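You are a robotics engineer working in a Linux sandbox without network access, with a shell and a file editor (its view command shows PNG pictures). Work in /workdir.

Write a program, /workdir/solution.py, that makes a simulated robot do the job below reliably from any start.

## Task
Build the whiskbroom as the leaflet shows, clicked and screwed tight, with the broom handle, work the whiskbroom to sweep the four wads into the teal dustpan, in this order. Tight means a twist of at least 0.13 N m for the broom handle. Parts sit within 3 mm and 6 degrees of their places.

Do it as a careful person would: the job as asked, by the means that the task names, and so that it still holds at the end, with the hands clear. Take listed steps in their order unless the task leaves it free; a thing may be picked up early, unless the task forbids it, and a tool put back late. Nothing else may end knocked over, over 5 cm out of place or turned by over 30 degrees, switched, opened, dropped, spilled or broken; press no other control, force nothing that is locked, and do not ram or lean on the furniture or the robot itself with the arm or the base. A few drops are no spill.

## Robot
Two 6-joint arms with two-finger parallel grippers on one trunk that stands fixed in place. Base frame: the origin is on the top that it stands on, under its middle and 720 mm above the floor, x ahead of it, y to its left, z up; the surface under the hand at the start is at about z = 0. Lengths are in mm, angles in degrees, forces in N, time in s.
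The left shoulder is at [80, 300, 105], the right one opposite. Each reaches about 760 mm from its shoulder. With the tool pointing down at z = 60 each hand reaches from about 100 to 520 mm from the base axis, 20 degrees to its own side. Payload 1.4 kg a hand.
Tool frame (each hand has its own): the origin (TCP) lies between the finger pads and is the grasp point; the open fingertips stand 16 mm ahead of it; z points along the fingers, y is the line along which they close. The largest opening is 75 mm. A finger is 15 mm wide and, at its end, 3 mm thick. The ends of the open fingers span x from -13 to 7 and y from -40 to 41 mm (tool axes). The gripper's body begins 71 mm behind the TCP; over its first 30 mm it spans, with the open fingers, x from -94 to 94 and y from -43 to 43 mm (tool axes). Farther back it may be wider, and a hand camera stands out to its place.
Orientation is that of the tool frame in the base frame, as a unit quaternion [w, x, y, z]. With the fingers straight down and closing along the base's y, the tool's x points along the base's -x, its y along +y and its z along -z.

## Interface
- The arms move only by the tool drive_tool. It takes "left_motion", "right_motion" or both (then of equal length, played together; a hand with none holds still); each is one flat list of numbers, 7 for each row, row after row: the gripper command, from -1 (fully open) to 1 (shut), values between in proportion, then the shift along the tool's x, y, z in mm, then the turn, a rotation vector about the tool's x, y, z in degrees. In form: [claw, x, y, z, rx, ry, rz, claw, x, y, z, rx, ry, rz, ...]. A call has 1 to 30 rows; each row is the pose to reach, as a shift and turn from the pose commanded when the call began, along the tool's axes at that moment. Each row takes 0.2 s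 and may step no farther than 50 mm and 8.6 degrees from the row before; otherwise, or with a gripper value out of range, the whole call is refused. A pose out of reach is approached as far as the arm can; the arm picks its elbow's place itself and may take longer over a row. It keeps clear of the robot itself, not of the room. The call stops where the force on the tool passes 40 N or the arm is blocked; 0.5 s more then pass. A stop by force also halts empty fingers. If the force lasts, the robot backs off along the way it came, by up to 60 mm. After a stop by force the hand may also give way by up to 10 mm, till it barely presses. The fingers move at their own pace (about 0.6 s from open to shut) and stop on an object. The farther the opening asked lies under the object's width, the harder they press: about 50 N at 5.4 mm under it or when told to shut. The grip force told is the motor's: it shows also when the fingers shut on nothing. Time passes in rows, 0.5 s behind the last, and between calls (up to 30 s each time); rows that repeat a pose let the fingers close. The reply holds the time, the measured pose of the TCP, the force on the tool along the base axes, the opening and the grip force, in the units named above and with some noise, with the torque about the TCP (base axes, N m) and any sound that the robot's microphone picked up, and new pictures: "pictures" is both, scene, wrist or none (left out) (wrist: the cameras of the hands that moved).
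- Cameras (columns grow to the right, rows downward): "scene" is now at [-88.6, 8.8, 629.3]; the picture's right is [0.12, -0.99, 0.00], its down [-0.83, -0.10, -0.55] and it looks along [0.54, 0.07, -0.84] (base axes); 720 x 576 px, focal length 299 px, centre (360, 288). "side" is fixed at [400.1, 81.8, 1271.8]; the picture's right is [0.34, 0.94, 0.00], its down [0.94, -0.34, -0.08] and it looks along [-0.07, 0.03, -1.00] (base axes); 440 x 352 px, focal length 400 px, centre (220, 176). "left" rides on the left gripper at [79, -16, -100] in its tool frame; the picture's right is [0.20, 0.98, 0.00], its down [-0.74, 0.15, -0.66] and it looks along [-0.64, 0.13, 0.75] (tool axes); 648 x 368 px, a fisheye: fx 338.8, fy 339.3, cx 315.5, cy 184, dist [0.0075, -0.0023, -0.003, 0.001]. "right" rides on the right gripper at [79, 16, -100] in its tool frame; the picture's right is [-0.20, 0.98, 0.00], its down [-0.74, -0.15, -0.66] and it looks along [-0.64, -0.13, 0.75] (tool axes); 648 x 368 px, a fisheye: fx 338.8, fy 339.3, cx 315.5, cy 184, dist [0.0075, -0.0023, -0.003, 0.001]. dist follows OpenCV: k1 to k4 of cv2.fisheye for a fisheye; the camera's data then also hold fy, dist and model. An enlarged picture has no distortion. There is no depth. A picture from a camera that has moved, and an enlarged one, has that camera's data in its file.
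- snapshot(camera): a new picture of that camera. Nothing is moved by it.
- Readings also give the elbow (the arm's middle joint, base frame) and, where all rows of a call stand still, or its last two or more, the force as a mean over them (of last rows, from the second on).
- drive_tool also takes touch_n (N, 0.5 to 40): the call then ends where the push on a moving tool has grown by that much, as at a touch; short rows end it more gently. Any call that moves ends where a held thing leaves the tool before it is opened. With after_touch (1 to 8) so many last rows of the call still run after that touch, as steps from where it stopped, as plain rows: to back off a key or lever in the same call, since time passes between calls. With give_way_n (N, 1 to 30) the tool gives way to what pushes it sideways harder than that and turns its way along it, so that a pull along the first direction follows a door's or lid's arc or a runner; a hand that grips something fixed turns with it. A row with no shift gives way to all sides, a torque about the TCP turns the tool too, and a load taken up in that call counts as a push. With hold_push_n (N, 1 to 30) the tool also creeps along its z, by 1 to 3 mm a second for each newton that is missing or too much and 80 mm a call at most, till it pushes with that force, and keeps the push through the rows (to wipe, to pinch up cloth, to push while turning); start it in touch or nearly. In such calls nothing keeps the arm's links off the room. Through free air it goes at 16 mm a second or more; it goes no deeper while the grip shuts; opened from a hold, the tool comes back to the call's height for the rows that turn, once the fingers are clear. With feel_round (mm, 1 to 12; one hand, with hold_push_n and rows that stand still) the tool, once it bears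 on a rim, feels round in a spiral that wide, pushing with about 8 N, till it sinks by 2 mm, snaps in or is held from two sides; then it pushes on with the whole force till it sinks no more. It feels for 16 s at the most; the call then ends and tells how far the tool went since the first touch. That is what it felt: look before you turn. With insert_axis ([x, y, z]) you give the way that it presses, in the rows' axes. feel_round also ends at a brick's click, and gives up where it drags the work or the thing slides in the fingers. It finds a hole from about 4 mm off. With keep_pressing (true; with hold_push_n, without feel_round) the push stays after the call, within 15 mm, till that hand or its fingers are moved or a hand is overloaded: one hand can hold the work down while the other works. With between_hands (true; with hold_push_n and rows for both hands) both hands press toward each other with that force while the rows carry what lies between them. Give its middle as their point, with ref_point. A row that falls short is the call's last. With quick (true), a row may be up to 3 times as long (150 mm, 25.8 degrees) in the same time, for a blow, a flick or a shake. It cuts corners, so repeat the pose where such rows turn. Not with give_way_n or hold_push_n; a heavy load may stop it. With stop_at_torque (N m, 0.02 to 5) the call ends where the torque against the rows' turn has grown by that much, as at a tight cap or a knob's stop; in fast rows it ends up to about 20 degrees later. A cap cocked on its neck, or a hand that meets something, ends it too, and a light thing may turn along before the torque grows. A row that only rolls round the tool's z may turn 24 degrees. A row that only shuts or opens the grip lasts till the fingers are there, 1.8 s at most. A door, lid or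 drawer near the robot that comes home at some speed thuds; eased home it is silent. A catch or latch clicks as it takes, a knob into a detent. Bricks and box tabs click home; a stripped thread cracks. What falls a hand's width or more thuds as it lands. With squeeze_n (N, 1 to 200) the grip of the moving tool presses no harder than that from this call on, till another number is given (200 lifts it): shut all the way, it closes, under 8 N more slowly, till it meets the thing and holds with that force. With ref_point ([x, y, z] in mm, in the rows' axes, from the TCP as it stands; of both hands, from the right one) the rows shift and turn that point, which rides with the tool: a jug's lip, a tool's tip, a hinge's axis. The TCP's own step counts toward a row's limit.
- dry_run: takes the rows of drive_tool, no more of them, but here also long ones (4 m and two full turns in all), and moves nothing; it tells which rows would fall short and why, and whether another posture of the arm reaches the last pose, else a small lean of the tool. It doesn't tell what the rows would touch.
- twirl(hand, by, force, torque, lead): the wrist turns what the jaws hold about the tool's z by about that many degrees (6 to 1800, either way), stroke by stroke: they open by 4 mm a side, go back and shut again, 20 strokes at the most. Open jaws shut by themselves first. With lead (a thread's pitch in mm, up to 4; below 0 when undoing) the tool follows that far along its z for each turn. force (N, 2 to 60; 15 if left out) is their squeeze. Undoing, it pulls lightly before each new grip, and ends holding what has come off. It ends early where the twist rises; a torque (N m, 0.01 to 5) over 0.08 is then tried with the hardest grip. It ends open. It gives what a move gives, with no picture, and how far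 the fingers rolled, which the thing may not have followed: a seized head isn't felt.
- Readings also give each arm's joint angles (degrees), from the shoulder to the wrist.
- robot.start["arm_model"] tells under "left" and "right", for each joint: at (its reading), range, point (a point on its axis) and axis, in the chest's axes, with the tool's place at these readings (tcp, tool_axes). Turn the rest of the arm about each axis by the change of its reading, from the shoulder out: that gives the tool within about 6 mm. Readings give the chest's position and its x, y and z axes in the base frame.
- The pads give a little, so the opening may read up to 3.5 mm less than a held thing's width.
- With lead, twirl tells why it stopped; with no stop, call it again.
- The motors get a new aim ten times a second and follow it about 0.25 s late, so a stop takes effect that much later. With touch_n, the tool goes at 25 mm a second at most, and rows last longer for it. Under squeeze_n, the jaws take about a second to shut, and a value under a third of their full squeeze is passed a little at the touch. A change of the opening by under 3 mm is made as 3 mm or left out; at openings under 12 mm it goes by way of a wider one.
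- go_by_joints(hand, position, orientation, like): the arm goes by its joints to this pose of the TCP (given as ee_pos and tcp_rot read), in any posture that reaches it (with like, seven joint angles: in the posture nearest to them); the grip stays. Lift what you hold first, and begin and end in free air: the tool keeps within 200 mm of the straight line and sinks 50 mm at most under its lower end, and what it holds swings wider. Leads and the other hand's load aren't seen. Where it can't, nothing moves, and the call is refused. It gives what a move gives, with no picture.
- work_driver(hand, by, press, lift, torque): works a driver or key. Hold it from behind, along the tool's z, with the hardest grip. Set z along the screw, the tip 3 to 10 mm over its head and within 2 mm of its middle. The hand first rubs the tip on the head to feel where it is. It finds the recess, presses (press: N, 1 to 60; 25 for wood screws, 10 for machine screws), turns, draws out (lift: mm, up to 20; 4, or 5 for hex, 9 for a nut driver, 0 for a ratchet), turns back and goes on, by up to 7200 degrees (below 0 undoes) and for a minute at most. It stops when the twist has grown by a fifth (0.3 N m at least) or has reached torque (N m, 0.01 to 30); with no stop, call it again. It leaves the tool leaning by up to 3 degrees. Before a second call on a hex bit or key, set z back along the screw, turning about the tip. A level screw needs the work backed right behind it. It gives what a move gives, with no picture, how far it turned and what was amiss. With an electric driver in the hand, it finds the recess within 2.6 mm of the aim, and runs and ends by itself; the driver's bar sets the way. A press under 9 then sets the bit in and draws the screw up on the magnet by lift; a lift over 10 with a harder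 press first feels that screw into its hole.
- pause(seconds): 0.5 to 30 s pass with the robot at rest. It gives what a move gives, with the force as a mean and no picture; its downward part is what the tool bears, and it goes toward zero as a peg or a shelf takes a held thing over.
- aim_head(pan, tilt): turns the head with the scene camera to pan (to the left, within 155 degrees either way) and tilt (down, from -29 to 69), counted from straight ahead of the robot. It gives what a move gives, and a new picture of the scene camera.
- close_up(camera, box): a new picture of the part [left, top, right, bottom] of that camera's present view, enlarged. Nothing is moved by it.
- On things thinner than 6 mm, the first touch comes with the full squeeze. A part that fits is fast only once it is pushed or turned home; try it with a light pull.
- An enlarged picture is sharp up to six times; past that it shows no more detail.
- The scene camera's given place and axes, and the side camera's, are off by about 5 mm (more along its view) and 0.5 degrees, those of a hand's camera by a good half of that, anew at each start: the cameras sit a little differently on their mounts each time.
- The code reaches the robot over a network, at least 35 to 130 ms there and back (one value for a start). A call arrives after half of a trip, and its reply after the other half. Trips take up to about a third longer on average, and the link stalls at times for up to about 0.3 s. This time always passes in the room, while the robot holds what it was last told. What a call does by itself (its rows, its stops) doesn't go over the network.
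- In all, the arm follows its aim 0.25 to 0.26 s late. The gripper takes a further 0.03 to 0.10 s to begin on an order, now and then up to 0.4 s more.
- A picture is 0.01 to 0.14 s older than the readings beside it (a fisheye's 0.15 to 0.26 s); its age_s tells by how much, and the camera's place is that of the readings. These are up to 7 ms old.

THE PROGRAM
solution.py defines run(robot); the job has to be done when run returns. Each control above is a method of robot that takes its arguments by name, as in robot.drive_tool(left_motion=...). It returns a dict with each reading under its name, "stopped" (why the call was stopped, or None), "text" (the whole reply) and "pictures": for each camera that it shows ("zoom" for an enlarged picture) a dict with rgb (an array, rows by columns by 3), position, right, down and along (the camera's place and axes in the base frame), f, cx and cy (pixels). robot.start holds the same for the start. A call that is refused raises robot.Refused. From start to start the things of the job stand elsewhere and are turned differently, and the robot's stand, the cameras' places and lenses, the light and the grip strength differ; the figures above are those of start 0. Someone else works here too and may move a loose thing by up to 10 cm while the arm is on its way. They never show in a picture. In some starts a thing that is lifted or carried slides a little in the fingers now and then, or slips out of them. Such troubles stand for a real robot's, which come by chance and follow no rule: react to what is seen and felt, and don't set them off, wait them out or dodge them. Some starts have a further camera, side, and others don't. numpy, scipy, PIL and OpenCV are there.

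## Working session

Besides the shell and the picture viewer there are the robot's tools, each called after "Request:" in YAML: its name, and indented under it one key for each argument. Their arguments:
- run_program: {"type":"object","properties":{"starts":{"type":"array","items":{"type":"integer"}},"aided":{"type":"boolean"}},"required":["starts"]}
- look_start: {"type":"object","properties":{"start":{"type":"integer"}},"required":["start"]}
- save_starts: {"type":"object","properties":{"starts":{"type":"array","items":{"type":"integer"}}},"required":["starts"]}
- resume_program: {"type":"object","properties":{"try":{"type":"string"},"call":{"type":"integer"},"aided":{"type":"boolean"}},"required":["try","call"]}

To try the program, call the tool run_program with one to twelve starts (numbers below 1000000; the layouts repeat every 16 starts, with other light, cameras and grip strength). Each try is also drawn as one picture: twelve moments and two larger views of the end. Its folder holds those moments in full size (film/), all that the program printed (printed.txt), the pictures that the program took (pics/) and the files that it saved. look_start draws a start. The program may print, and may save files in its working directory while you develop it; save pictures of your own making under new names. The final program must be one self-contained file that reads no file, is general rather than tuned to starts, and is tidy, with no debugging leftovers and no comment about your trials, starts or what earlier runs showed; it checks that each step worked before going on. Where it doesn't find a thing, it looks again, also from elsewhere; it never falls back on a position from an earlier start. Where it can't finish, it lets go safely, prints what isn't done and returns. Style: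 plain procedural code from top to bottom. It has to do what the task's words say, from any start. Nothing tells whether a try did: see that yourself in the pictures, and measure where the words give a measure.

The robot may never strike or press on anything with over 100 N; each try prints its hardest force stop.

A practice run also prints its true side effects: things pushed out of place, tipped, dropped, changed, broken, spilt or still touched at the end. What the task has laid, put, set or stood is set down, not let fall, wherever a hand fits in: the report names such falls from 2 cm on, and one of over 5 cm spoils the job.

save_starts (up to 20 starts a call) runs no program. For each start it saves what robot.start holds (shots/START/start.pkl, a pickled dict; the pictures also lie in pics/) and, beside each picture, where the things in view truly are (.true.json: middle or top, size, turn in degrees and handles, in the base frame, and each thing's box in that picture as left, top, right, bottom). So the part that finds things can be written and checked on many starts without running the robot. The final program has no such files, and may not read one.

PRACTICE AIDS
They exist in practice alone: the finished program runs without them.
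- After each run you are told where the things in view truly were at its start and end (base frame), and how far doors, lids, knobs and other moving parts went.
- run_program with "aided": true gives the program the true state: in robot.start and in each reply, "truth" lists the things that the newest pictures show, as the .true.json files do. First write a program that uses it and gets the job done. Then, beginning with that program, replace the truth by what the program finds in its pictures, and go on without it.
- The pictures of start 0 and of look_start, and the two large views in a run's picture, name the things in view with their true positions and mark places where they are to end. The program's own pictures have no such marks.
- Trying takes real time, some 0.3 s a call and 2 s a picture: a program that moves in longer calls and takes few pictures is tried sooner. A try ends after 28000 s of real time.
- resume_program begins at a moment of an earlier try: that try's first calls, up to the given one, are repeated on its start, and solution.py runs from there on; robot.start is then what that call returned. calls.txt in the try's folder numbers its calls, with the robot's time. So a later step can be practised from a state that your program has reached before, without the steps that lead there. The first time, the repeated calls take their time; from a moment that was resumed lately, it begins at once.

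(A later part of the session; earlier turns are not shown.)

Request:
run_program:
  starts: [256,257,259,261,263,266,267,269]
  aided: true

```text
start 256: the program ran to its end; ended at 1795 s after 889 calls; force stops 0; side effects: none; picture: runs/053_start256/film.png
truly, at the start (base frame, mm): bristle bar middle [395.0, 41.0, 95.0], turned -92.0 degrees; broom collar middle [467.0, -158.0, 6.0], turned -95.0 degrees; grip sleeve middle [232.0, -142.0, 33.0], turned 127.0 degrees; bristle tuft middle [362.0, 317.0, 58.0], turned -92.0 degrees; bristle tuft middle [361.0, 257.0, 58.0], turned -92.0 degrees; bristle tuft middle [359.0, 197.0, 58.0], turned -92.0 degrees; bristle tuft middle [252.0, 320.0, 58.0], turned -92.0 degrees; bristle tuft middle [251.0, 260.0, 58.0], turned -92.0 degrees; bristle tuft middle [249.0, 200.0, 58.0], turned -92.0 degrees; broom shoulder middle [374.0, -171.0, 47.0], turned -92.0 degrees; broom handle middle [294.0, -146.0, 67.0], turned -92.0 degrees; hanging cap middle [268.0, -225.0, 22.0], turned 65.0 degrees; teal dustpan middle [491.0, 615.0, 32.0], turned -93.0 degrees; orange tissue wad middle [304.0, 438.0, 13.0], turned 167.0 degrees; small yellow t-shirt middle [606.0, 229.0, 32.0], its own corners (two of the hem, then the upper outer ends) [[527.0, 225.0, 1.0], [599.0, 233.0, 1.0], [655.0, 131.0, 1.0], [551.0, 306.0, 1.0]], the middle of its top edge [690.0, 206.0, 5.0], 21% lying open; whiskbroom leaflet middle [601.0, -145.0, 133.0], turned -88.0 degrees
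truly, at the end (base frame, mm): bristle bar middle [209.0, -20.0, 24.0], turned -31.0 degrees; broom collar middle [243.0, 37.0, 23.0], turned -32.0 degrees; grip sleeve middle [290.0, 114.0, 22.0], turned 148.0 degrees; bristle tuft middle [138.0, -12.0, 25.0], turned -31.0 degrees; bristle tuft middle [160.0, -26.0, 25.0], turned -31.0 degrees; bristle tuft middle [182.0, -39.0, 25.0], turned -31.0 degrees; bristle tuft middle [248.0, -79.0, 25.0], turned -31.0 degrees; bristle tuft middle [226.0, -65.0, 25.0], turned -31.0 degrees; bristle tuft middle [204.0, -52.0, 25.0], turned -31.0 degrees; broom shoulder middle [232.0, 18.0, 24.0], turned -31.0 degrees; broom handle middle [276.0, 91.0, 22.0], turned 149.0 degrees; hanging cap middle [309.0, 146.0, 21.0], turned -31.0 degrees; teal dustpan middle [501.0, 480.0, 32.0], turned 179.0 degrees; red tissue wad middle [447.0, 469.0, 17.0], turned 49.0 degrees; green tissue wad middle [454.0, 521.0, 17.0], turned 10.0 degrees; orange tissue wad middle [452.0, 434.0, 17.0], turned -179.0 degrees

start 257: the program ran to its end; ended at 1983 s after 1001 calls; force stops 0; side effects: none; picture: runs/053_start257/film.png
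truly, at the start (base frame, mm): bristle bar middle [392.0, 36.0, 95.0], turned -89.0 degrees; broom collar middle [246.0, -154.0, 15.0], turned -104.0 degrees; grip sleeve middle [458.0, -228.0, 24.0], turned -178.0 degrees; bristle tuft middle [348.0, 311.0, 58.0], turned -89.0 degrees; bristle tuft middle [349.0, 251.0, 58.0], turned -89.0 degrees; bristle tuft middle [350.0, 191.0, 58.0], turned -89.0 degrees; bristle tuft middle [238.0, 309.0, 58.0], turned -89.0 degrees; bristle tuft middle [239.0, 249.0, 58.0], turned -89.0 degrees; bristle tuft middle [240.0, 189.0, 58.0], turned -89.0 degrees; broom shoulder middle [381.0, -177.0, 47.0], turned -89.0 degrees; broom handle middle [300.0, -155.0, 67.0], turned -89.0 degrees; hanging cap middle [253.0, -307.0, 13.0], turned -16.0 degrees; teal dustpan middle [514.0, 498.0, 32.0], turned -180.0 degrees; orange tissue wad middle [340.0, 446.0, 13.0], turned 157.0 degrees; red tissue wad middle [263.0, 437.0, 13.0], turned 15.0 degrees; small yellow t-shirt middle [606.0, 229.0, 32.0], its own corners (two of the hem, then the upper outer ends) [[527.0, 225.0, 1.0], [599.0, 233.0, 1.0], [655.0, 131.0, 1.0], [551.0, 306.0, 1.0]], the middle of its top edge [690.0, 206.0, 5.0], 21% lying open
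truly, at the end (base frame, mm): bristle bar middle [396.0, 36.0, 100.0], turned -89.0 degrees; broom collar middle [374.0, 36.0, 162.0], turned -84.0 degrees; grip sleeve middle [458.0, -228.0, 24.0], turned -178.0 degrees; bristle tuft middle [405.0, 100.0, 71.0], turned -90.0 degrees; bristle tuft middle [406.0, 74.0, 71.0], turned -89.0 degrees; bristle tuft middle [406.0, 49.0, 71.0], turned -89.0 degrees; bristle tuft middle [407.0, -28.0, 71.0], turned -89.0 degrees; bristle tuft middle [407.0, -2.0, 71.0], turned -89.0 degrees; bristle tuft middle [406.0, 23.0, 71.0], turned -89.0 degrees; broom shoulder middle [382.0, 36.0, 141.0], turned -89.0 degrees; broom handle middle [232.0, 50.0, 20.0], turned 3.0 degrees; hanging cap middle [262.0, -301.0, 13.0], turned -15.0 degrees; teal dustpan middle [514.0, 498.0, 32.0], turned -180.0 degrees; grey project board middle [302.0, 35.0, 49.0], turned -89.0 degrees; small yellow t-shirt middle [606.0, 229.0, 32.0], its own corners (two of the hem, then the upper outer ends) [[527.0, 225.0, 1.0], [599.0, 233.0, 1.0], [655.0, 131.0, 1.0], [551.0, 306.0, 1.0]], the middle of its top edge [690.0, 206.0, 5.0], 21% lying open; whiskbroom leaflet middle [595.0, -146.0, 133.0], turned -89.0 degrees

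start 259: the program ran to its end; ended at 1604 s after 794 calls; force stops 2, the hardest at 53 N; side effects: none; picture: runs/053_start259/film.png
truly, at the start (base frame, mm): bristle bar middle [432.0, 39.0, 95.0], turned -91.0 degrees; broom collar middle [286.0, -171.0, 15.0], turned -57.0 degrees; grip sleeve middle [365.0, -240.0, 33.0], turned 150.0 degrees; bristle tuft middle [397.0, 314.0, 58.0], turned -91.0 degrees; bristle tuft middle [396.0, 254.0, 58.0], turned -91.0 degrees; bristle tuft middle [395.0, 194.0, 58.0], turned -91.0 degrees; bristle tuft middle [288.0, 317.0, 58.0], turned -91.0 degrees; bristle tuft middle [286.0, 257.0, 58.0], turned -91.0 degrees; bristle tuft middle [285.0, 197.0, 58.0], turned -91.0 degrees; broom shoulder middle [435.0, -205.0, 23.0], turned 94.0 degrees; broom handle middle [333.0, -149.0, 67.0], turned -91.0 degrees; hanging cap middle [276.0, -287.0, 9.0], turned -160.0 degrees; teal dustpan middle [557.0, 549.0, 32.0], turned 97.0 degrees; orange tissue wad middle [364.0, 452.0, 13.0], turned 167.0 degrees; red tissue wad middle [288.0, 438.0, 13.0], turned 27.0 degrees; green tissue wad middle [295.0, 512.0, 13.0], turned 8.0 degrees
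truly, at the end (base frame, mm): bristle bar middle [432.0, 39.0, 95.0], turned -91.0 degrees; broom collar middle [432.0, 39.0, 161.0], turned -43.0 degrees; grip sleeve middle [365.0, -240.0, 33.0], turned 150.0 degrees; bristle tuft middle [433.0, 103.0, 65.0], turned -91.0 degrees; bristle tuft middle [433.0, 77.0, 65.0], turned -91.0 degrees; bristle tuft middle [432.0, 52.0, 65.0], turned -91.0 degrees; bristle tuft middle [430.0, -25.0, 65.0], turned -91.0 degrees; bristle tuft middle [431.0, 1.0, 65.0], turned -91.0 degrees; bristle tuft middle [432.0, 26.0, 65.0], turned -91.0 degrees; broom shoulder middle [432.0, 39.0, 139.0], turned 88.0 degrees; broom handle middle [403.0, -79.0, 67.0], turned -66.0 degrees; hanging cap middle [276.0, -287.0, 9.0], turned -160.0 degrees; teal dustpan middle [557.0, 549.0, 32.0], turned 97.0 degrees; green tissue wad middle [295.0, 512.0, 13.0], turned 8.0 degrees; orange tissue wad middle [364.0, 452.0, 13.0], turned 167.0 degrees; red tissue wad middle [288.0, 438.0, 13.0], turned 27.0 degrees

start 261: the program ran to its end; ended at 1814 s after 1001 calls; force stops 1, the hardest at 43 N; side effects: hb tuft2 is still touched; picture: runs/053_start261/film.png
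truly, at the start (base frame, mm): bristle bar middle [415.0, 40.0, 95.0], turned -90.0 degrees; broom collar middle [279.0, -319.0, 6.0], turned -38.0 degrees; grip sleeve middle [293.0, -205.0, 33.0], turned -38.0 degrees; bristle tuft middle [375.0, 315.0, 58.0], turned -90.0 degrees; bristle tuft middle [375.0, 255.0, 58.0], turned -90.0 degrees; bristle tuft middle [375.0, 195.0, 58.0], turned -90.0 degrees; bristle tuft middle [265.0, 315.0, 58.0], turned -90.0 degrees; bristle tuft middle [265.0, 255.0, 58.0], turned -90.0 degrees; bristle tuft middle [265.0, 195.0, 58.0], turned -90.0 degrees; broom shoulder middle [392.0, -272.0, 22.0], turned -101.0 degrees; broom handle middle [320.0, -150.0, 67.0], turned -90.0 degrees; hanging cap middle [231.0, -193.0, 22.0], turned -112.0 degrees; teal dustpan middle [518.0, 480.0, 32.0], turned 173.0 degrees; orange tissue wad middle [313.0, 439.0, 13.0], turned 169.0 degrees; whiskbroom leaflet middle [572.0, -154.0, 133.0], turned -88.0 degrees; red tissue wad middle [243.0, 432.0, 13.0], turned 4.0 degrees
truly, at the end (base frame, mm): bristle bar middle [409.0, 28.0, 95.0], turned -89.0 degrees; broom collar middle [279.0, -319.0, 6.0], turned -38.0 degrees; grip sleeve middle [291.0, -218.0, 33.0], turned -37.0 degrees; bristle tuft middle [363.0, 303.0, 58.0], turned -89.0 degrees; bristle tuft middle [414.0, 54.0, 166.0], turned -88.0 degrees; bristle tuft middle [366.0, 184.0, 58.0], turned -89.0 degrees; bristle tuft middle [324.0, 79.0, 16.0], turned 79.0 degrees; bristle tuft middle [410.0, -10.0, 65.0], turned -89.0 degrees; bristle tuft middle [409.0, 16.0, 65.0], turned -90.0 degrees; broom shoulder middle [392.0, -284.0, 22.0], turned -100.0 degrees; broom handle middle [317.0, -163.0, 67.0], turned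 -89.0 degrees; hanging cap middle [229.0, -207.0, 22.0], turned -111.0 degrees; teal dustpan middle [518.0, 480.0, 32.0], turned 173.0 degrees; whiskbroom leaflet middle [572.0, -154.0, 133.0], turned -88.0 degrees; grey project board middle [318.0, 27.0, 49.0], turned -89.0 degrees; small yellow t-shirt middle [606.0, 229.0, 32.0], its own corners (two of the hem, then the upper outer ends) [[527.0, 225.0, 1.0], [599.0, 233.0, 1.0], [655.0, 131.0, 1.0], [551.0, 306.0, 1.0]], the middle of its top edge [690.0, 206.0, 5.0], 21% lying open

start 263: the program ran to its end; ended at 1479 s after 770 calls; force stops 0; side effects: none; picture: runs/053_start263/film.png
truly, at the start (base frame, mm): bristle bar middle [415.0, 40.0, 95.0], turned -90.0 degrees; broom collar middle [420.0, -303.0, 6.0], turned -69.0 degrees; grip sleeve middle [226.0, -138.0, 33.0], turned -157.0 degrees; bristle tuft middle [375.0, 315.0, 58.0], turned -90.0 degrees; bristle tuft middle [375.0, 255.0, 58.0], turned -90.0 degrees; bristle tuft middle [375.0, 195.0, 58.0], turned -90.0 degrees; bristle tuft middle [265.0, 315.0, 58.0], turned -90.0 degrees; bristle tuft middle [265.0, 255.0, 58.0], turned -90.0 degrees; bristle tuft middle [265.0, 195.0, 58.0], turned -90.0 degrees; broom shoulder middle [400.0, -173.0, 47.0], turned -90.0 degrees; broom handle middle [320.0, -150.0, 67.0], turned -90.0 degrees; hanging cap middle [304.0, -274.0, 17.0], turned -15.0 degrees; teal dustpan middle [518.0, 494.0, 32.0], turned 165.0 degrees; orange tissue wad middle [326.0, 440.0, 13.0], turned 163.0 degrees; small yellow t-shirt middle [606.0, 229.0, 32.0], its own corners (two of the hem, then the upper outer ends) [[527.0, 225.0, 1.0], [599.0, 233.0, 1.0], [655.0, 131.0, 1.0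], [551.0, 306.0, 1.0]], the middle of its top edge [690.0, 206.0, 5.0], 21% lying open; red tissue wad middle [251.0, 443.0, 13.0], turned 13.0 degrees
truly, at the end (base frame, mm): bristle bar middle [415.0, 39.0, 95.0], turned -90.0 degrees; broom collar middle [416.0, 39.0, 161.0], turned -34.0 degrees; grip sleeve middle [226.0, -138.0, 33.0], turned -157.0 degrees; bristle tuft middle [415.0, 103.0, 65.0], turned -90.0 degrees; bristle tuft middle [415.0, 78.0, 65.0], turned -90.0 degrees; bristle tuft middle [415.0, 52.0, 65.0], turned -90.0 degrees; bristle tuft middle [415.0, -24.0, 65.0], turned -90.0 degrees; bristle tuft middle [415.0, 1.0, 65.0], turned -90.0 degrees; bristle tuft middle [415.0, 27.0, 65.0], turned -90.0 degrees; broom shoulder middle [415.0, 39.0, 139.0], turned -91.0 degrees; broom handle middle [291.0, 0.0, 67.0], turned -56.0 degrees; hanging cap middle [304.0, -274.0, 17.0], turned -16.0 degrees; teal dustpan middle [518.0, 494.0, 32.0], turned 165.0 degrees; purple tissue wad middle [327.0, 509.0, 14.0], turned -5.0 degrees; orange tissue wad middle [326.0, 440.0, 13.0], turned 163.0 degrees; red tissue wad middle [251.0, 443.0, 13.0], turned 13.0 degrees

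start 266: the program ran to its end; ended at 1968 s after 988 calls; force stops 0; side effects: none; picture: runs/053_start266/film.png
truly, at the start (base frame, mm): bristle bar middle [408.0, 56.0, 95.0], turned -89.0 degrees; broom collar middle [390.0, -324.0, 6.0], turned -37.0 degrees; grip sleeve middle [465.0, -206.0, 12.0], turned 91.0 degrees; bristle tuft middle [365.0, 331.0, 58.0], turned -89.0 degrees; bristle tuft middle [366.0, 271.0, 58.0], turned -89.0 degrees; bristle tuft middle [366.0, 211.0, 58.0], turned -89.0 degrees; bristle tuft middle [255.0, 330.0, 58.0], turned -89.0 degrees; bristle tuft middle [256.0, 270.0, 58.0], turned -89.0 degrees; bristle tuft middle [256.0, 210.0, 58.0], turned -89.0 degrees; broom shoulder middle [251.0, -133.0, 23.0], turned -96.0 degrees; broom handle middle [315.0, -135.0, 67.0], turned -89.0 degrees; hanging cap middle [338.0, -350.0, 13.0], turned -75.0 degrees; teal dustpan middle [518.0, 510.0, 32.0], turned 166.0 degrees; orange tissue wad middle [327.0, 423.0, 13.0], turned 163.0 degrees; small yellow t-shirt middle [606.0, 229.0, 32.0], its own corners (two of the hem, then the upper outer ends) [[527.0, 225.0, 1.0], [599.0, 233.0, 1.0], [655.0, 131.0, 1.0], [551.0, 306.0, 1.0]], the middle of its top edge [690.0, 206.0, 5.0], 21% lying open; red tissue wad middle [235.0, 442.0, 13.0], turned -29.0 degrees
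truly, at the end (base frame, mm): bristle bar middle [424.0, 54.0, 100.0], turned -77.0 degrees; broom collar middle [426.0, 56.0, 166.0], turned 28.0 degrees; grip sleeve middle [431.0, 61.0, 255.0], turned 123.0 degrees; bristle tuft middle [407.0, 114.0, 67.0], turned -77.0 degrees; bristle tuft middle [413.0, 90.0, 68.0], turned -77.0 degrees; bristle tuft middle [419.0, 65.0, 69.0], turned -76.0 degrees; bristle tuft middle [437.0, -10.0, 72.0], turned 103.0 degrees; bristle tuft middle [431.0, 15.0, 71.0], turned -77.0 degrees; bristle tuft middle [425.0, 40.0, 70.0], turned -77.0 degrees; broom shoulder middle [426.0, 56.0, 144.0], turned 103.0 degrees; broom handle middle [430.0, 60.0, 229.0], turned 131.0 degrees; hanging cap middle [281.0, 14.0, 22.0], turned 89.0 degrees; teal dustpan middle [518.0, 510.0, 32.0], turned 166.0 degrees; purple tissue wad middle [329.0, 522.0, 14.0], turned 6.0 degrees; orange tissue wad middle [327.0, 423.0, 13.0], turned 163.0 degrees; green tissue wad middle [237.0, 514.0, 13.0], turned 6.0 degrees

start 267: the program ran to its end; ended at 1174 s after 627 calls; force stops 0; side effects: none; picture: runs/053_start267/film.png
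truly, at the start (base frame, mm): bristle bar middle [448.0, -8.0, 95.0], turned -93.0 degrees; broom collar middle [275.0, -251.0, 15.0], turned 21.0 degrees; grip sleeve middle [422.0, -350.0, 24.0], turned -143.0 degrees; bristle tuft middle [421.0, 269.0, 58.0], turned -93.0 degrees; bristle tuft middle [419.0, 209.0, 58.0], turned -93.0 degrees; bristle tuft middle [416.0, 149.0, 58.0], turned -93.0 degrees; bristle tuft middle [312.0, 274.0, 58.0], turned -93.0 degrees; bristle tuft middle [309.0, 214.0, 58.0], turned -93.0 degrees; bristle tuft middle [306.0, 155.0, 58.0], turned -93.0 degrees; broom shoulder middle [437.0, -206.0, 23.0], turned -121.0 degrees; broom handle middle [344.0, -193.0, 67.0], turned -93.0 degrees; hanging cap middle [332.0, -313.0, 18.0], turned 48.0 degrees; teal dustpan middle [577.0, 426.0, 32.0], turned -177.0 degrees; orange tissue wad middle [377.0, 406.0, 13.0], turned 156.0 degrees; red tissue wad middle [290.0, 414.0, 13.0], turned 9.0 degrees; purple tissue wad middle [374.0, 475.0, 14.0], turned -18.0 degrees
truly, at the end (base frame, mm): bristle bar middle [448.0, -7.0, 95.0], turned -93.0 degrees; broom collar middle [275.0, -251.0, 15.0], turned 21.0 degrees; grip sleeve middle [422.0, -350.0, 24.0], turned -143.0 degrees; bristle tuft middle [451.0, 57.0, 65.0], turned -93.0 degrees; bristle tuft middle [450.0, 31.0, 65.0], turned -93.0 degrees; bristle tuft middle [448.0, 6.0, 65.0], turned -93.0 degrees; bristle tuft middle [445.0, -71.0, 65.0], turned -93.0 degrees; bristle tuft middle [446.0, -45.0, 65.0], turned -92.0 degrees; bristle tuft middle [447.0, -20.0, 65.0], turned -93.0 degrees; broom shoulder middle [395.0, -42.0, 23.0], turned -104.0 degrees; broom handle middle [344.0, -193.0, 67.0], turned -93.0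 degrees; hanging cap middle [332.0, -313.0, 18.0], turned 48.0 degrees; teal dustpan middle [577.0, 426.0, 32.0], turned -177.0 degrees; green tissue wad middle [289.0, 470.0, 13.0], turned 10.0 degrees; purple tissue wad middle [374.0, 475.0, 14.0], turned -18.0 degrees; red tissue wad middle [290.0, 414.0, 13.0], turned 9.0 degrees

start 269: the program ran to its end; ended at 2027 s after 1001 calls; force stops 0; side effects: none; picture: runs/053_start269/film.png
truly, at the start (base frame, mm): bristle bar middle [465.0, -10.0, 95.0], turned -90.0 degrees; broom collar middle [346.0, -377.0, 6.0], turned 123.0 degrees; grip sleeve middle [429.0, -397.0, 24.0], turned -169.0 degrees; bristle tuft middle [425.0, 264.0, 58.0], turned -92.0 degrees; bristle tuft middle [425.0, 205.0, 58.0], turned -90.0 degrees; bristle tuft middle [425.0, 145.0, 58.0], turned -90.0 degrees; bristle tuft middle [315.0, 265.0, 58.0], turned -90.0 degrees; bristle tuft middle [315.0, 205.0, 58.0], turned -90.0 degrees; bristle tuft middle [315.0, 145.0, 58.0], turned -90.0 degrees; broom shoulder middle [441.0, -255.0, 23.0], turned -84.0 degrees; broom handle middle [370.0, -200.0, 67.0], turned -90.0 degrees; hanging cap middle [284.0, -343.0, 13.0], turned 120.0 degrees; teal dustpan middle [527.0, 507.0, 32.0], turned -85.0 degrees; orange tissue wad middle [376.0, 391.0, 13.0], turned 151.0 degrees; red tissue wad middle [296.0, 389.0, 13.0], turned 11.0 degrees; purple tissue wad middle [363.0, 477.0, 14.0], turned -3.0 degrees
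truly, at the end (base frame, mm): bristle bar middle [465.0, -10.0, 95.0], turned -90.0 degrees; broom collar middle [346.0, -377.0, 6.0], turned 123.0 degrees; bristle tuft middle [425.0, 264.0, 58.0], turned -92.0 degrees; bristle tuft middle [478.0, 125.0, 58.0], turned -92.0 degrees; bristle tuft middle [465.0, 3.0, 65.0], turned -90.0 degrees; bristle tuft middle [465.0, -74.0, 65.0], turned -90.0 degrees; bristle tuft middle [465.0, -48.0, 65.0], turned -90.0 degrees; bristle tuft middle [465.0, -23.0, 65.0], turned -90.0 degrees; broom shoulder middle [441.0, -255.0, 23.0], turned -84.0 degrees; broom handle middle [370.0, -200.0, 67.0], turned -90.0 degrees; hanging cap middle [284.0, -343.0, 13.0], turned 120.0 degrees; teal dustpan middle [527.0, 507.0, 32.0], turned -85.0 degrees; green tissue wad middle [295.0, 474.0, 13.0], turned -6.0 degrees; purple tissue wad middle [363.0, 477.0, 14.0], turned -3.0 degrees; red tissue wad middle [296.0, 389.0, 13.0], turned 11.0 degrees; orange tissue wad middle [376.0, 391.0, 13.0], turned 151.0 degrees
```

```bash
cd /workdir && ls runs | grep '^053' && for d in runs/053_*/; do echo "=== $d"; grep -E 'DROP|PRINT|GAVE|STOP|pick_out|search|CHECKPOINT' $d/log.txt | cut -c1-200 | head -60; done
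```

```text
053_start256
053_start257
053_start259
053_start261
053_start263
053_start266
053_start267
053_start269
=== runs/053_start256/
[0 t=0 cpu=3] WILL DROP ['tuft 2', 'cap', 'sleeve', 'broom']
[52 t=130 cpu=50] CHECKPOINT ready 311 MB 12:05
[91 t=193 cpu=55] CHECKPOINT tuft 1 354 MB 12:07
[103 t=218 cpu=57] DROP tuft 2 [-89. 135. 144.]
[106 t=222 cpu=57] PRINT dropped on purpose 
[122 t=242 cpu=62] search tuft 2 
[157 t=316 cpu=79] pick_out tuft 2 None
[157 t=316 cpu=79] PRINT the tuft 2 had to be moved to a free place first 
[210 t=421 cpu=94] CHECKPOINT tuft 2 392 MB 12:12
[250 t=505 cpu=105] CHECKPOINT tuft 3 400 MB 12:14
[287 t=569 cpu=114] CHECKPOINT tuft 4 405 MB 12:16
[320 t=626 cpu=122] CHECKPOINT tuft 5 409 MB 12:17
[351 t=677 cpu=129] CHECKPOINT tuft 6 414 MB 12:19
[389 t=746 cpu=138] CHECKPOINT shoulder 414 MB 12:21
[430 t=822 cpu=148] CHECKPOINT collar 414 MB 12:22
[528 t=1066 cpu=157] CHECKPOINT handle 417 MB 12:29
[547 t=1106 cpu=163] DROP sleeve [-154. -181.   86.]
[550 t=1110 cpu=163] PRINT dropped on purpose 
[565 t=1134 cpu=169] search sleeve 
[629 t=1240 cpu=182] CHECKPOINT sleeve 417 MB 12:33
[648 t=1288 cpu=200] DROP cap [ -97. -175.   87.]
[651 t=1292 cpu=200] PRINT dropped on purpose 
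[666 t=1313 cpu=214] search cap 
[684 t=1368 cpu=227] PRINT the fingers missed the cap: they shut to 31.2 mm 
[705 t=1414 cpu=240] PRINT the fingers missed the cap: they shut to 8.6 mm 
[752 t=1514 cpu=267] CHECKPOINT cap 443 MB 12:40
[809 t=1618 cpu=280] CHECKPOINT broom 443 MB 12:42
[810 t=1626 cpu=283] DROP broom [-24.  20. 404.]
[813 t=1629 cpu=283] PRINT dropped on purpose 
[853 t=1708 cpu=301] CHECKPOINT broom 470 MB 12:45
=== runs/053_start257/
[0 t=0 cpu=3] WILL DROP ['tuft 1', 'handle', 'collar', 'broom']
[52 t=126 cpu=42] CHECKPOINT ready 315 MB 12:05
[62 t=142 cpu=42] DROP tuft 1 [-117.  114.  141.]
[65 t=146 cpu=42] PRINT dropped on purpose 
[80 t=166 cpu=47] search tuft 1 
[127 t=262 cpu=59] CHECKPOINT tuft 1 381 MB 12:08
[167 t=328 cpu=68] CHECKPOINT tuft 2 410 MB 12:10
[206 t=408 cpu=76] CHECKPOINT tuft 3 410 MB 12:12
[243 t=474 cpu=84] CHECKPOINT tuft 4 410 MB 12:14
[277 t=530 cpu=90] CHECKPOINT tuft 5 410 MB 12:16
[308 t=582 cpu=96] CHECKPOINT tuft 6 410 MB 12:17
[348 t=650 cpu=104] CHECKPOINT shoulder 410 MB 12:18
[369 t=699 cpu=112] DROP collar [ -95. -118.  131.]
[372 t=703 cpu=112] PRINT dropped on purpose 
[388 t=726 cpu=117] search collar 
[398 t=748 cpu=122] PRINT the collar is not where it was seen 
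[413 t=776 cpu=128] search collar 
[451 t=844 cpu=137] CHECKPOINT collar 410 MB 12:23
[464 t=875 cpu=141] DROP handle [ -82. -179.  131.]
[467 t=879 cpu=141] PRINT dropped on purpose 
[519 t=968 cpu=155] PRINT the handle did not go on 
[653 t=1235 cpu=238] PRINT the handle was not found 
[656 t=1243 cpu=238] PRINT the right arm does not reach that far 
[767 t=1459 cpu=314] search handle 
[845 t=1637 cpu=341] PRINT the handle did not get tight 
[861 t=1666 cpu=351] search handle 
[948 t=1859 cpu=387] PRINT the handle did not get tight 
=== runs/053_start259/
[0 t=0 cpu=3] WILL DROP ['tuft 2', 'collar', 'handle', 'broom']
[53 t=123 cpu=42] CHECKPOINT ready 320 MB 12:04
[91 t=188 cpu=51] CHECKPOINT tuft 1 357 MB 12:06
[101 t=208 cpu=52] DROP tuft 2 [ -3. -19. 181.]
[104 t=211 cpu=52] PRINT dropped on purpose 
[172 t=338 cpu=91] search tuft 2 
[199 t=405 cpu=108] STOP stopped in row 3 (right hand): the force on the tool passed its limit at 47 N (the readings are from after the [array([  7., -24., 163., -12.,  61., -17.])]
[199 t=405 cpu=108] PRINT the right arm did not get through: stopped in row 3 (right hand): the force on the tool passed its limit at 47 N (the readings are from after the stop); the commanded pose is
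[226 t=467 cpu=126] STOP stopped in row 3 (right hand): the force on the tool passed its limit at 53 N (the readings are from after the [array([ -5., -38., 167.,   3.,  53., -25.])]
[226 t=467 cpu=126] PRINT the right arm did not get through: stopped in row 3 (right hand): the force on the tool passed its limit at 53 N (the readings are from after the stop); the commanded pose is
[264 t=553 cpu=145] pick_out tuft 2 None
[264 t=553 cpu=145] PRINT the tuft 2 had to be moved to a free place first 
[340 t=696 cpu=165] CHECKPOINT tuft 2 396 MB 12:18
[378 t=770 cpu=172] CHECKPOINT tuft 3 406 MB 12:20
[418 t=836 cpu=179] CHECKPOINT tuft 4 415 MB 12:22
[450 t=886 cpu=183] CHECKPOINT tuft 5 415 MB 12:23
[485 t=940 cpu=188] CHECKPOINT tuft 6 425 MB 12:24
[542 t=1044 cpu=200] CHECKPOINT shoulder 425 MB 12:27
[561 t=1086 cpu=208] DROP collar [-70. -98. 206.]
[564 t=1090 cpu=208] PRINT dropped on purpose 
[580 t=1114 cpu=217] search collar 
[620 t=1206 cpu=230] CHECKPOINT collar 425 MB 12:30
[631 t=1233 cpu=234] DROP handle [ -29. -112.  211.]
[634 t=1237 cpu=234] PRINT dropped on purpose 
[661 t=1285 cpu=254] search handle 
[662 t=1297 cpu=258] PRINT neither hand found a way to take the handle 
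[713 t=1390 cpu=301] search handle 
[714 t=1404 cpu=306] PRINT neither hand found a way to take the handle 
[728 t=1430 cpu=320] search handle 
[729 t=1443 cpu=324] PRINT neither hand found a way to take the handle 
[758 t=1501 cpu=348] search handle 
[760 t=1518 cpu=354] PRINT neither hand found a way to take the handle 
[774 t=1546 cpu=366] search handle 
[775 t=1558 cpu=371] PRINT neither hand found a way to take the handle 
[791 t=1586 cpu=385] search handle 
[792 t=1599 cpu=388] PRINT neither hand found a way to take the handle 
[792 t=1599 cpu=388] GAVE UP handle
[792 t=1599 cpu=388] GAVE UP giving up
=== runs/053_start261/
[0 t=0 cpu=4] WILL DROP ['tuft 3', 'collar', 'handle', 'broom']
[51 t=126 cpu=46] CHECKPOINT ready 311 MB 12:05
[86 t=182 cpu=51] CHECKPOINT tuft 1 359 MB 12:07
[119 t=234 cpu=56] CHECKPOINT tuft 2 402 MB 12:08
[130 t=259 cpu=57] DROP tuft 3 [-127.  210.  145.]
[133 t=263 cpu=57] PRINT dropped on purpose 
[148 t=286 cpu=63] search tuft 3 
[236 t=447 cpu=93] PRINT the tuft 3 did not go on 
[304 t=564 cpu=121] PRINT the tuft 3 did not go on 
[409 t=750 cpu=145] PRINT the tuft 3 did not go on 
[469 t=854 cpu=172] PRINT the tuft 3 did not go on 
[571 t=1048 cpu=198] PRINT the tuft 3 did not go on 
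[636 t=1158 cpu=219] PRINT the tuft 3 did not go on 
[636 t=1158 cpu=219] GAVE UP tuft 3
[652 t=1202 cpu=222] CHECKPOINT tuft 3 431 MB 12:36
[656 t=1208 cpu=222] PRINT the tuft 4 is not where it was seen 
[668 t=1226 cpu=226] PRINT the tuft 4 is not where it was seen 
[759 t=1375 cpu=277] search tuft 4 
[857 t=1552 cpu=304] PRINT the tuft 4 did not go on 
[930 t=1675 cpu=334] PRINT the tuft 4 did not go on 
[936 t=1693 cpu=335] STOP stopped in row 12 (left hand): the force on the tool passed its limit at 43 N (the readings are from after the [array([ 19.,  11., 109.,  57.,  72.,  73.])]
[936 t=1693 cpu=335] PRINT the left arm did not get through: stopped in row 12 (left hand): the force on the tool passed its limit at 43 N (the readings are from after the stop); the commanded pose is
=== runs/053_start263/
[0 t=0 cpu=3] WILL DROP ['tuft 1', 'handle', 'sleeve', 'broom']
[52 t=129 cpu=47] CHECKPOINT ready 313 MB 12:05
[62 t=145 cpu=48] DROP tuft 1 [-126.  131.  129.]
[65 t=148 cpu=48] PRINT dropped on purpose 
[80 t=167 cpu=52] search tuft 1 
[125 t=250 cpu=63] CHECKPOINT tuft 1 384 MB 12:08
[156 t=301 cpu=70] CHECKPOINT tuft 2 399 MB 12:09
[205 t=406 cpu=80] CHECKPOINT tuft 3 404 MB 12:12
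[243 t=471 cpu=88] CHECKPOINT tuft 4 404 MB 12:14
[276 t=522 cpu=92] CHECKPOINT tuft 5 404 MB 12:15
[309 t=574 cpu=96] CHECKPOINT tuft 6 418 MB 12:16
[349 t=643 cpu=105] CHECKPOINT shoulder 418 MB 12:18
[390 t=718 cpu=114] CHECKPOINT collar 418 MB 12:20
[401 t=746 cpu=118] DROP handle [ 15. -54. 269.]
[404 t=750 cpu=118] PRINT dropped on purpose 
[538 t=1002 cpu=184] PRINT the handle was not found 
[633 t=1187 cpu=241] search handle 
[641 t=1202 cpu=248] PRINT the right hand found no way to take the handle 
[678 t=1282 cpu=269] pick_out handle None
[678 t=1282 cpu=269] PRINT the handle had to be moved to a free place first 
[693 t=1313 cpu=281] PRINT the handle is not where it was seen 
[708 t=1345 cpu=293] search handle 
[742 t=1420 cpu=307] PRINT the handle is not where it was seen 
[758 t=1450 cpu=318] search handle 
[767 t=1468 cpu=325] PRINT the handle is not where it was seen 
[767 t=1468 cpu=325] GAVE UP handle
[767 t=1468 cpu=325] GAVE UP giving up
=== runs/053_start266/
[0 t=0 cpu=4] WILL DROP ['tuft 3', 'cap', 'sleeve', 'broom']
[54 t=130 cpu=48] CHECKPOINT ready 311 MB 12:05
[90 t=190 cpu=55] CHECKPOINT tuft 1 354 MB 12:07
[130 t=267 cpu=64] CHECKPOINT tuft 2 388 MB 12:09
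[141 t=292 cpu=65] DROP tuft 3 [  2. -65. 175.]
[144 t=296 cpu=65] PRINT dropped on purpose 
[186 t=360 cpu=89] search tuft 3 
[195 t=380 cpu=94] PRINT the right hand found no way to take the tuft 3 
[224 t=437 cpu=104] pick_out tuft 3 None
[224 t=437 cpu=104] PRINT the tuft 3 had to be moved to a free place first 
[272 t=527 cpu=115] CHECKPOINT tuft 3 388 MB 12:15
[303 t=575 cpu=119] CHECKPOINT tuft 4 394 MB 12:17
[335 t=628 cpu=126] CHECKPOINT tuft 5 413 MB 12:18
[367 t=680 cpu=132] CHECKPOINT tuft 6 418 MB 12:19
[421 t=788 cpu=145] CHECKPOINT shoulder 418 MB 12:22
[467 t=866 cpu=156] CHECKPOINT collar 418 MB 12:24
[572 t=1126 cpu=169] CHECKPOINT handle 423 MB 12:31
[595 t=1173 cpu=179] DROP sleeve [  2.  -4. 322.]
[598 t=1176 cpu=179] PRINT dropped on purpose 
[663 t=1284 cpu=190] CHECKPOINT sleeve 424 MB 12:35
[682 t=1337 cpu=208] DROP cap [ -38. -172.   75.]
[685 t=1340 cpu=208] PRINT dropped on purpose 
[700 t=1366 cpu=224] search cap 
[783 t=1545 cpu=265] PRINT the cap did not click 
[806 t=1585 cpu=270] PRINT the cap did not click 
[830 t=1646 cpu=284] PRINT the cap is not where it was seen 
[842 t=1670 cpu=291] PRINT the cap is not where it was seen 
[857 t=1699 cpu=306] search cap 
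[944 t=1890 cpu=348] PRINT the cap did not click 
[975 t=1941 cpu=356] PRINT the cap did not click 
[975 t=1941 cpu=356] GAVE UP cap
[975 t=1941 cpu=356] GAVE UP giving up
=== runs/053_start267/
[0 t=0 cpu=3] WILL DROP ['tuft 5', 'shoulder', 'handle', 'broom']
[51 t=125 cpu=48] CHECKPOINT ready 313 MB 12:05
[93 t=194 cpu=56] CHECKPOINT tuft 1 370 MB 12:07
[139 t=271 cpu=64] CHECKPOINT tuft 2 404 MB 12:09
[177 t=334 cpu=69] CHECKPOINT tuft 3 413 MB 12:11
[227 t=420 cpu=79] CHECKPOINT tuft 4 423 MB 12:13
[236 t=434 cpu=80] DROP tuft 5 [ 15. 128. 182.]
[239 t=438 cpu=80] PRINT dropped on purpose 
[374 t=683 cpu=151] PRINT the tuft 5 was not found 
[431 t=787 cpu=190] search tuft 5 
[475 t=864 cpu=201] CHECKPOINT tuft 5 423 MB 12:24
[509 t=917 cpu=206] CHECKPOINT tuft 6 423 MB 12:26
[528 t=962 cpu=213] DROP shoulder [-159.  -20.  150.]
[531 t=965 cpu=213] PRINT dropped on purpose 
[546 t=989 cpu=221] search shoulder 
[547 t=1000 cpu=225] PRINT neither hand found a way to take the shoulder 
[562 t=1024 cpu=232] search shoulder 
[563 t=1032 cpu=236] PRINT neither hand found a way to take the shoulder 
[578 t=1055 cpu=243] search shoulder 
[579 t=1065 cpu=248] PRINT neither hand found a way to take the shoulder 
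[593 t=1086 cpu=257] search shoulder 
[594 t=1098 cpu=261] PRINT neither hand found a way to take the shoulder 
[609 t=1123 cpu=271] search shoulder 
[610 t=1134 cpu=276] PRINT neither hand found a way to take the shoulder 
[624 t=1157 cpu=286] search shoulder 
[625 t=1169 cpu=290] PRINT neither hand found a way to take the shoulder 
[625 t=1169 cpu=290] GAVE UP shoulder
[625 t=1169 cpu=290] GAVE UP giving up
=== runs/053_start269/
[0 t=0 cpu=4] WILL DROP ['tuft 5', 'shoulder', 'handle', 'broom']
[52 t=122 cpu=44] CHECKPOINT ready 312 MB 12:05
[86 t=175 cpu=49] CHECKPOINT tuft 1 354 MB 12:07
[132 t=260 cpu=56] CHECKPOINT tuft 2 397 MB 12:09
[174 t=338 cpu=64] CHECKPOINT tuft 3 407 MB 12:11
[210 t=400 cpu=70] CHECKPOINT tuft 4 407 MB 12:13
[220 t=415 cpu=71] DROP tuft 5 [ 14. 135. 177.]
[223 t=419 cpu=71] PRINT dropped on purpose 
[357 t=658 cpu=146] PRINT the tuft 5 was not found 
[491 t=910 cpu=236] PRINT the tuft 5 was not found 
[629 t=1179 cpu=342] PRINT the tuft 5 was not found 
[759 t=1458 cpu=465] PRINT the tuft 5 was not found 
[895 t=1771 cpu=600] PRINT the tuft 5 was not found 
```

```bash
cd /workdir && wc -l src/*.py && cat dev/e14.py
```

```text
   131 src/10_math.py
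   207 src/20_arm.py
   177 src/30_shapes.py
   267 src/40_see.py
   298 src/45_parts.py
   353 src/50_move.py
   238 src/55_grip.py
   102 src/60_start.py
   538 src/70_fetch.py
   265 src/80_sweep.py
   102 src/90_run.py
  2678 total
BAR0=[None]
def true_at(name):
    if BAR0[0] is None:
        b=TRUTH.setdefault('bar0',TRUTH['bristle bar']); BAR0[0]=shift(*b['centre'][:2],0)@turn_z(b['yaw']+90)
    return carry(inverse(BAR0[0]),TRUTH[name]['centre'])
def show_wads(r):
    out=[]
    for n in WADS+['dustpan']:
        k='teal dustpan' if n=='dustpan' else n.replace('amber','orange').replace(' ',' tissue ')
        if k in TRUTH and n in world['things']: out.append((true_at(k)-pose_of(n)[:3,3])[:2].round())
    return r,out,(wad_places().round(),work_left(wad_places()),pose_of('dustpan')[:2,3].round(),round(heading(pose_of('dustpan')[:3,0]))) if r else ''
survey_wads=traced(survey_wads,show_wads)
plan_stroke=traced(plan_stroke,lambda S:S if S is None else [(p[:3,3].round(),round(heading(p[:3,0]))) for p in S[::16]])
move_dustpan=traced(move_dustpan); put_aside=traced(put_aside); get_clear=traced(get_clear); push=traced(push)
_tb=take_broom
def take_broom():
    _tb(); checkpoint('broom')

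DROP=[]; RNG=[None]; INT=[0]
_play=play; _travel=travel; _call2=call
def call(control,**k):
    if NCALL[0]>1000: raise KeyboardInterrupt
    return _call2(control,**k)
def travel(hand,goal):
    INT[0]=1
    try: return _travel(hand,goal)
    finally: INT[0]=0
def play(hand,aims,**o):
    name=arms[hand].get('held',[None])[0]
    if INT[0] and name in DROP and len(aims)>6:
        INT[0]=0; DROP.remove(name); _play(hand,aims[:RNG[0].integers(1,len(aims))]); log('DROP',name,middle_of(*held(hand)).round())
        set_jaws(hand,opening(hand)+16); call('pause',seconds=1); set_jaws(hand,0); raise Trouble('dropped on purpose')
    return _play(hand,aims,**o)
pick_out=traced(pick_out)
def persist(step,*a):
    for attempt in range(7):
        try:
            if attempt: recover()
            return step(*a)
        except SETBACKS as trouble: print(trouble)
    raise Trouble('giving up')
def experiment(robot):
    r=RNG[0]=np.random.default_rng(int(abs(robot.start['left_ee_pos'][0]*1e4+robot.start['right_ee_pos'][2]*100)))
    DROP.extend([TUFTS[r.integers(6)],*r.choice(['shoulder','collar','handle','sleeve','cap'],2,replace=False,p=[.2,.15,.3,.15,.2]),'broom'])
    try:
        begin(robot); log('WILL DROP',[str(d) for d in DROP]); get_ready(); checkpoint('ready'); true_at('bristle bar')
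        for name in ORDER:
            try: persist(add_part,name)
            except Trouble:
                log('GAVE UP',name)
                if name not in TUFTS: raise
                recover()
            if name in FULL and FULL[name] in TRUTH: log('TRUTH',name,tr(FULL[name]))
            checkpoint(name)
        finish_broom()
        persist(sweep_wads); log('ALL DONE')
        withdraw()
    except Trouble as trouble:
        log('GAVE UP',trouble); withdraw()
    except KeyboardInterrupt: log('OUT OF CALLS')
```

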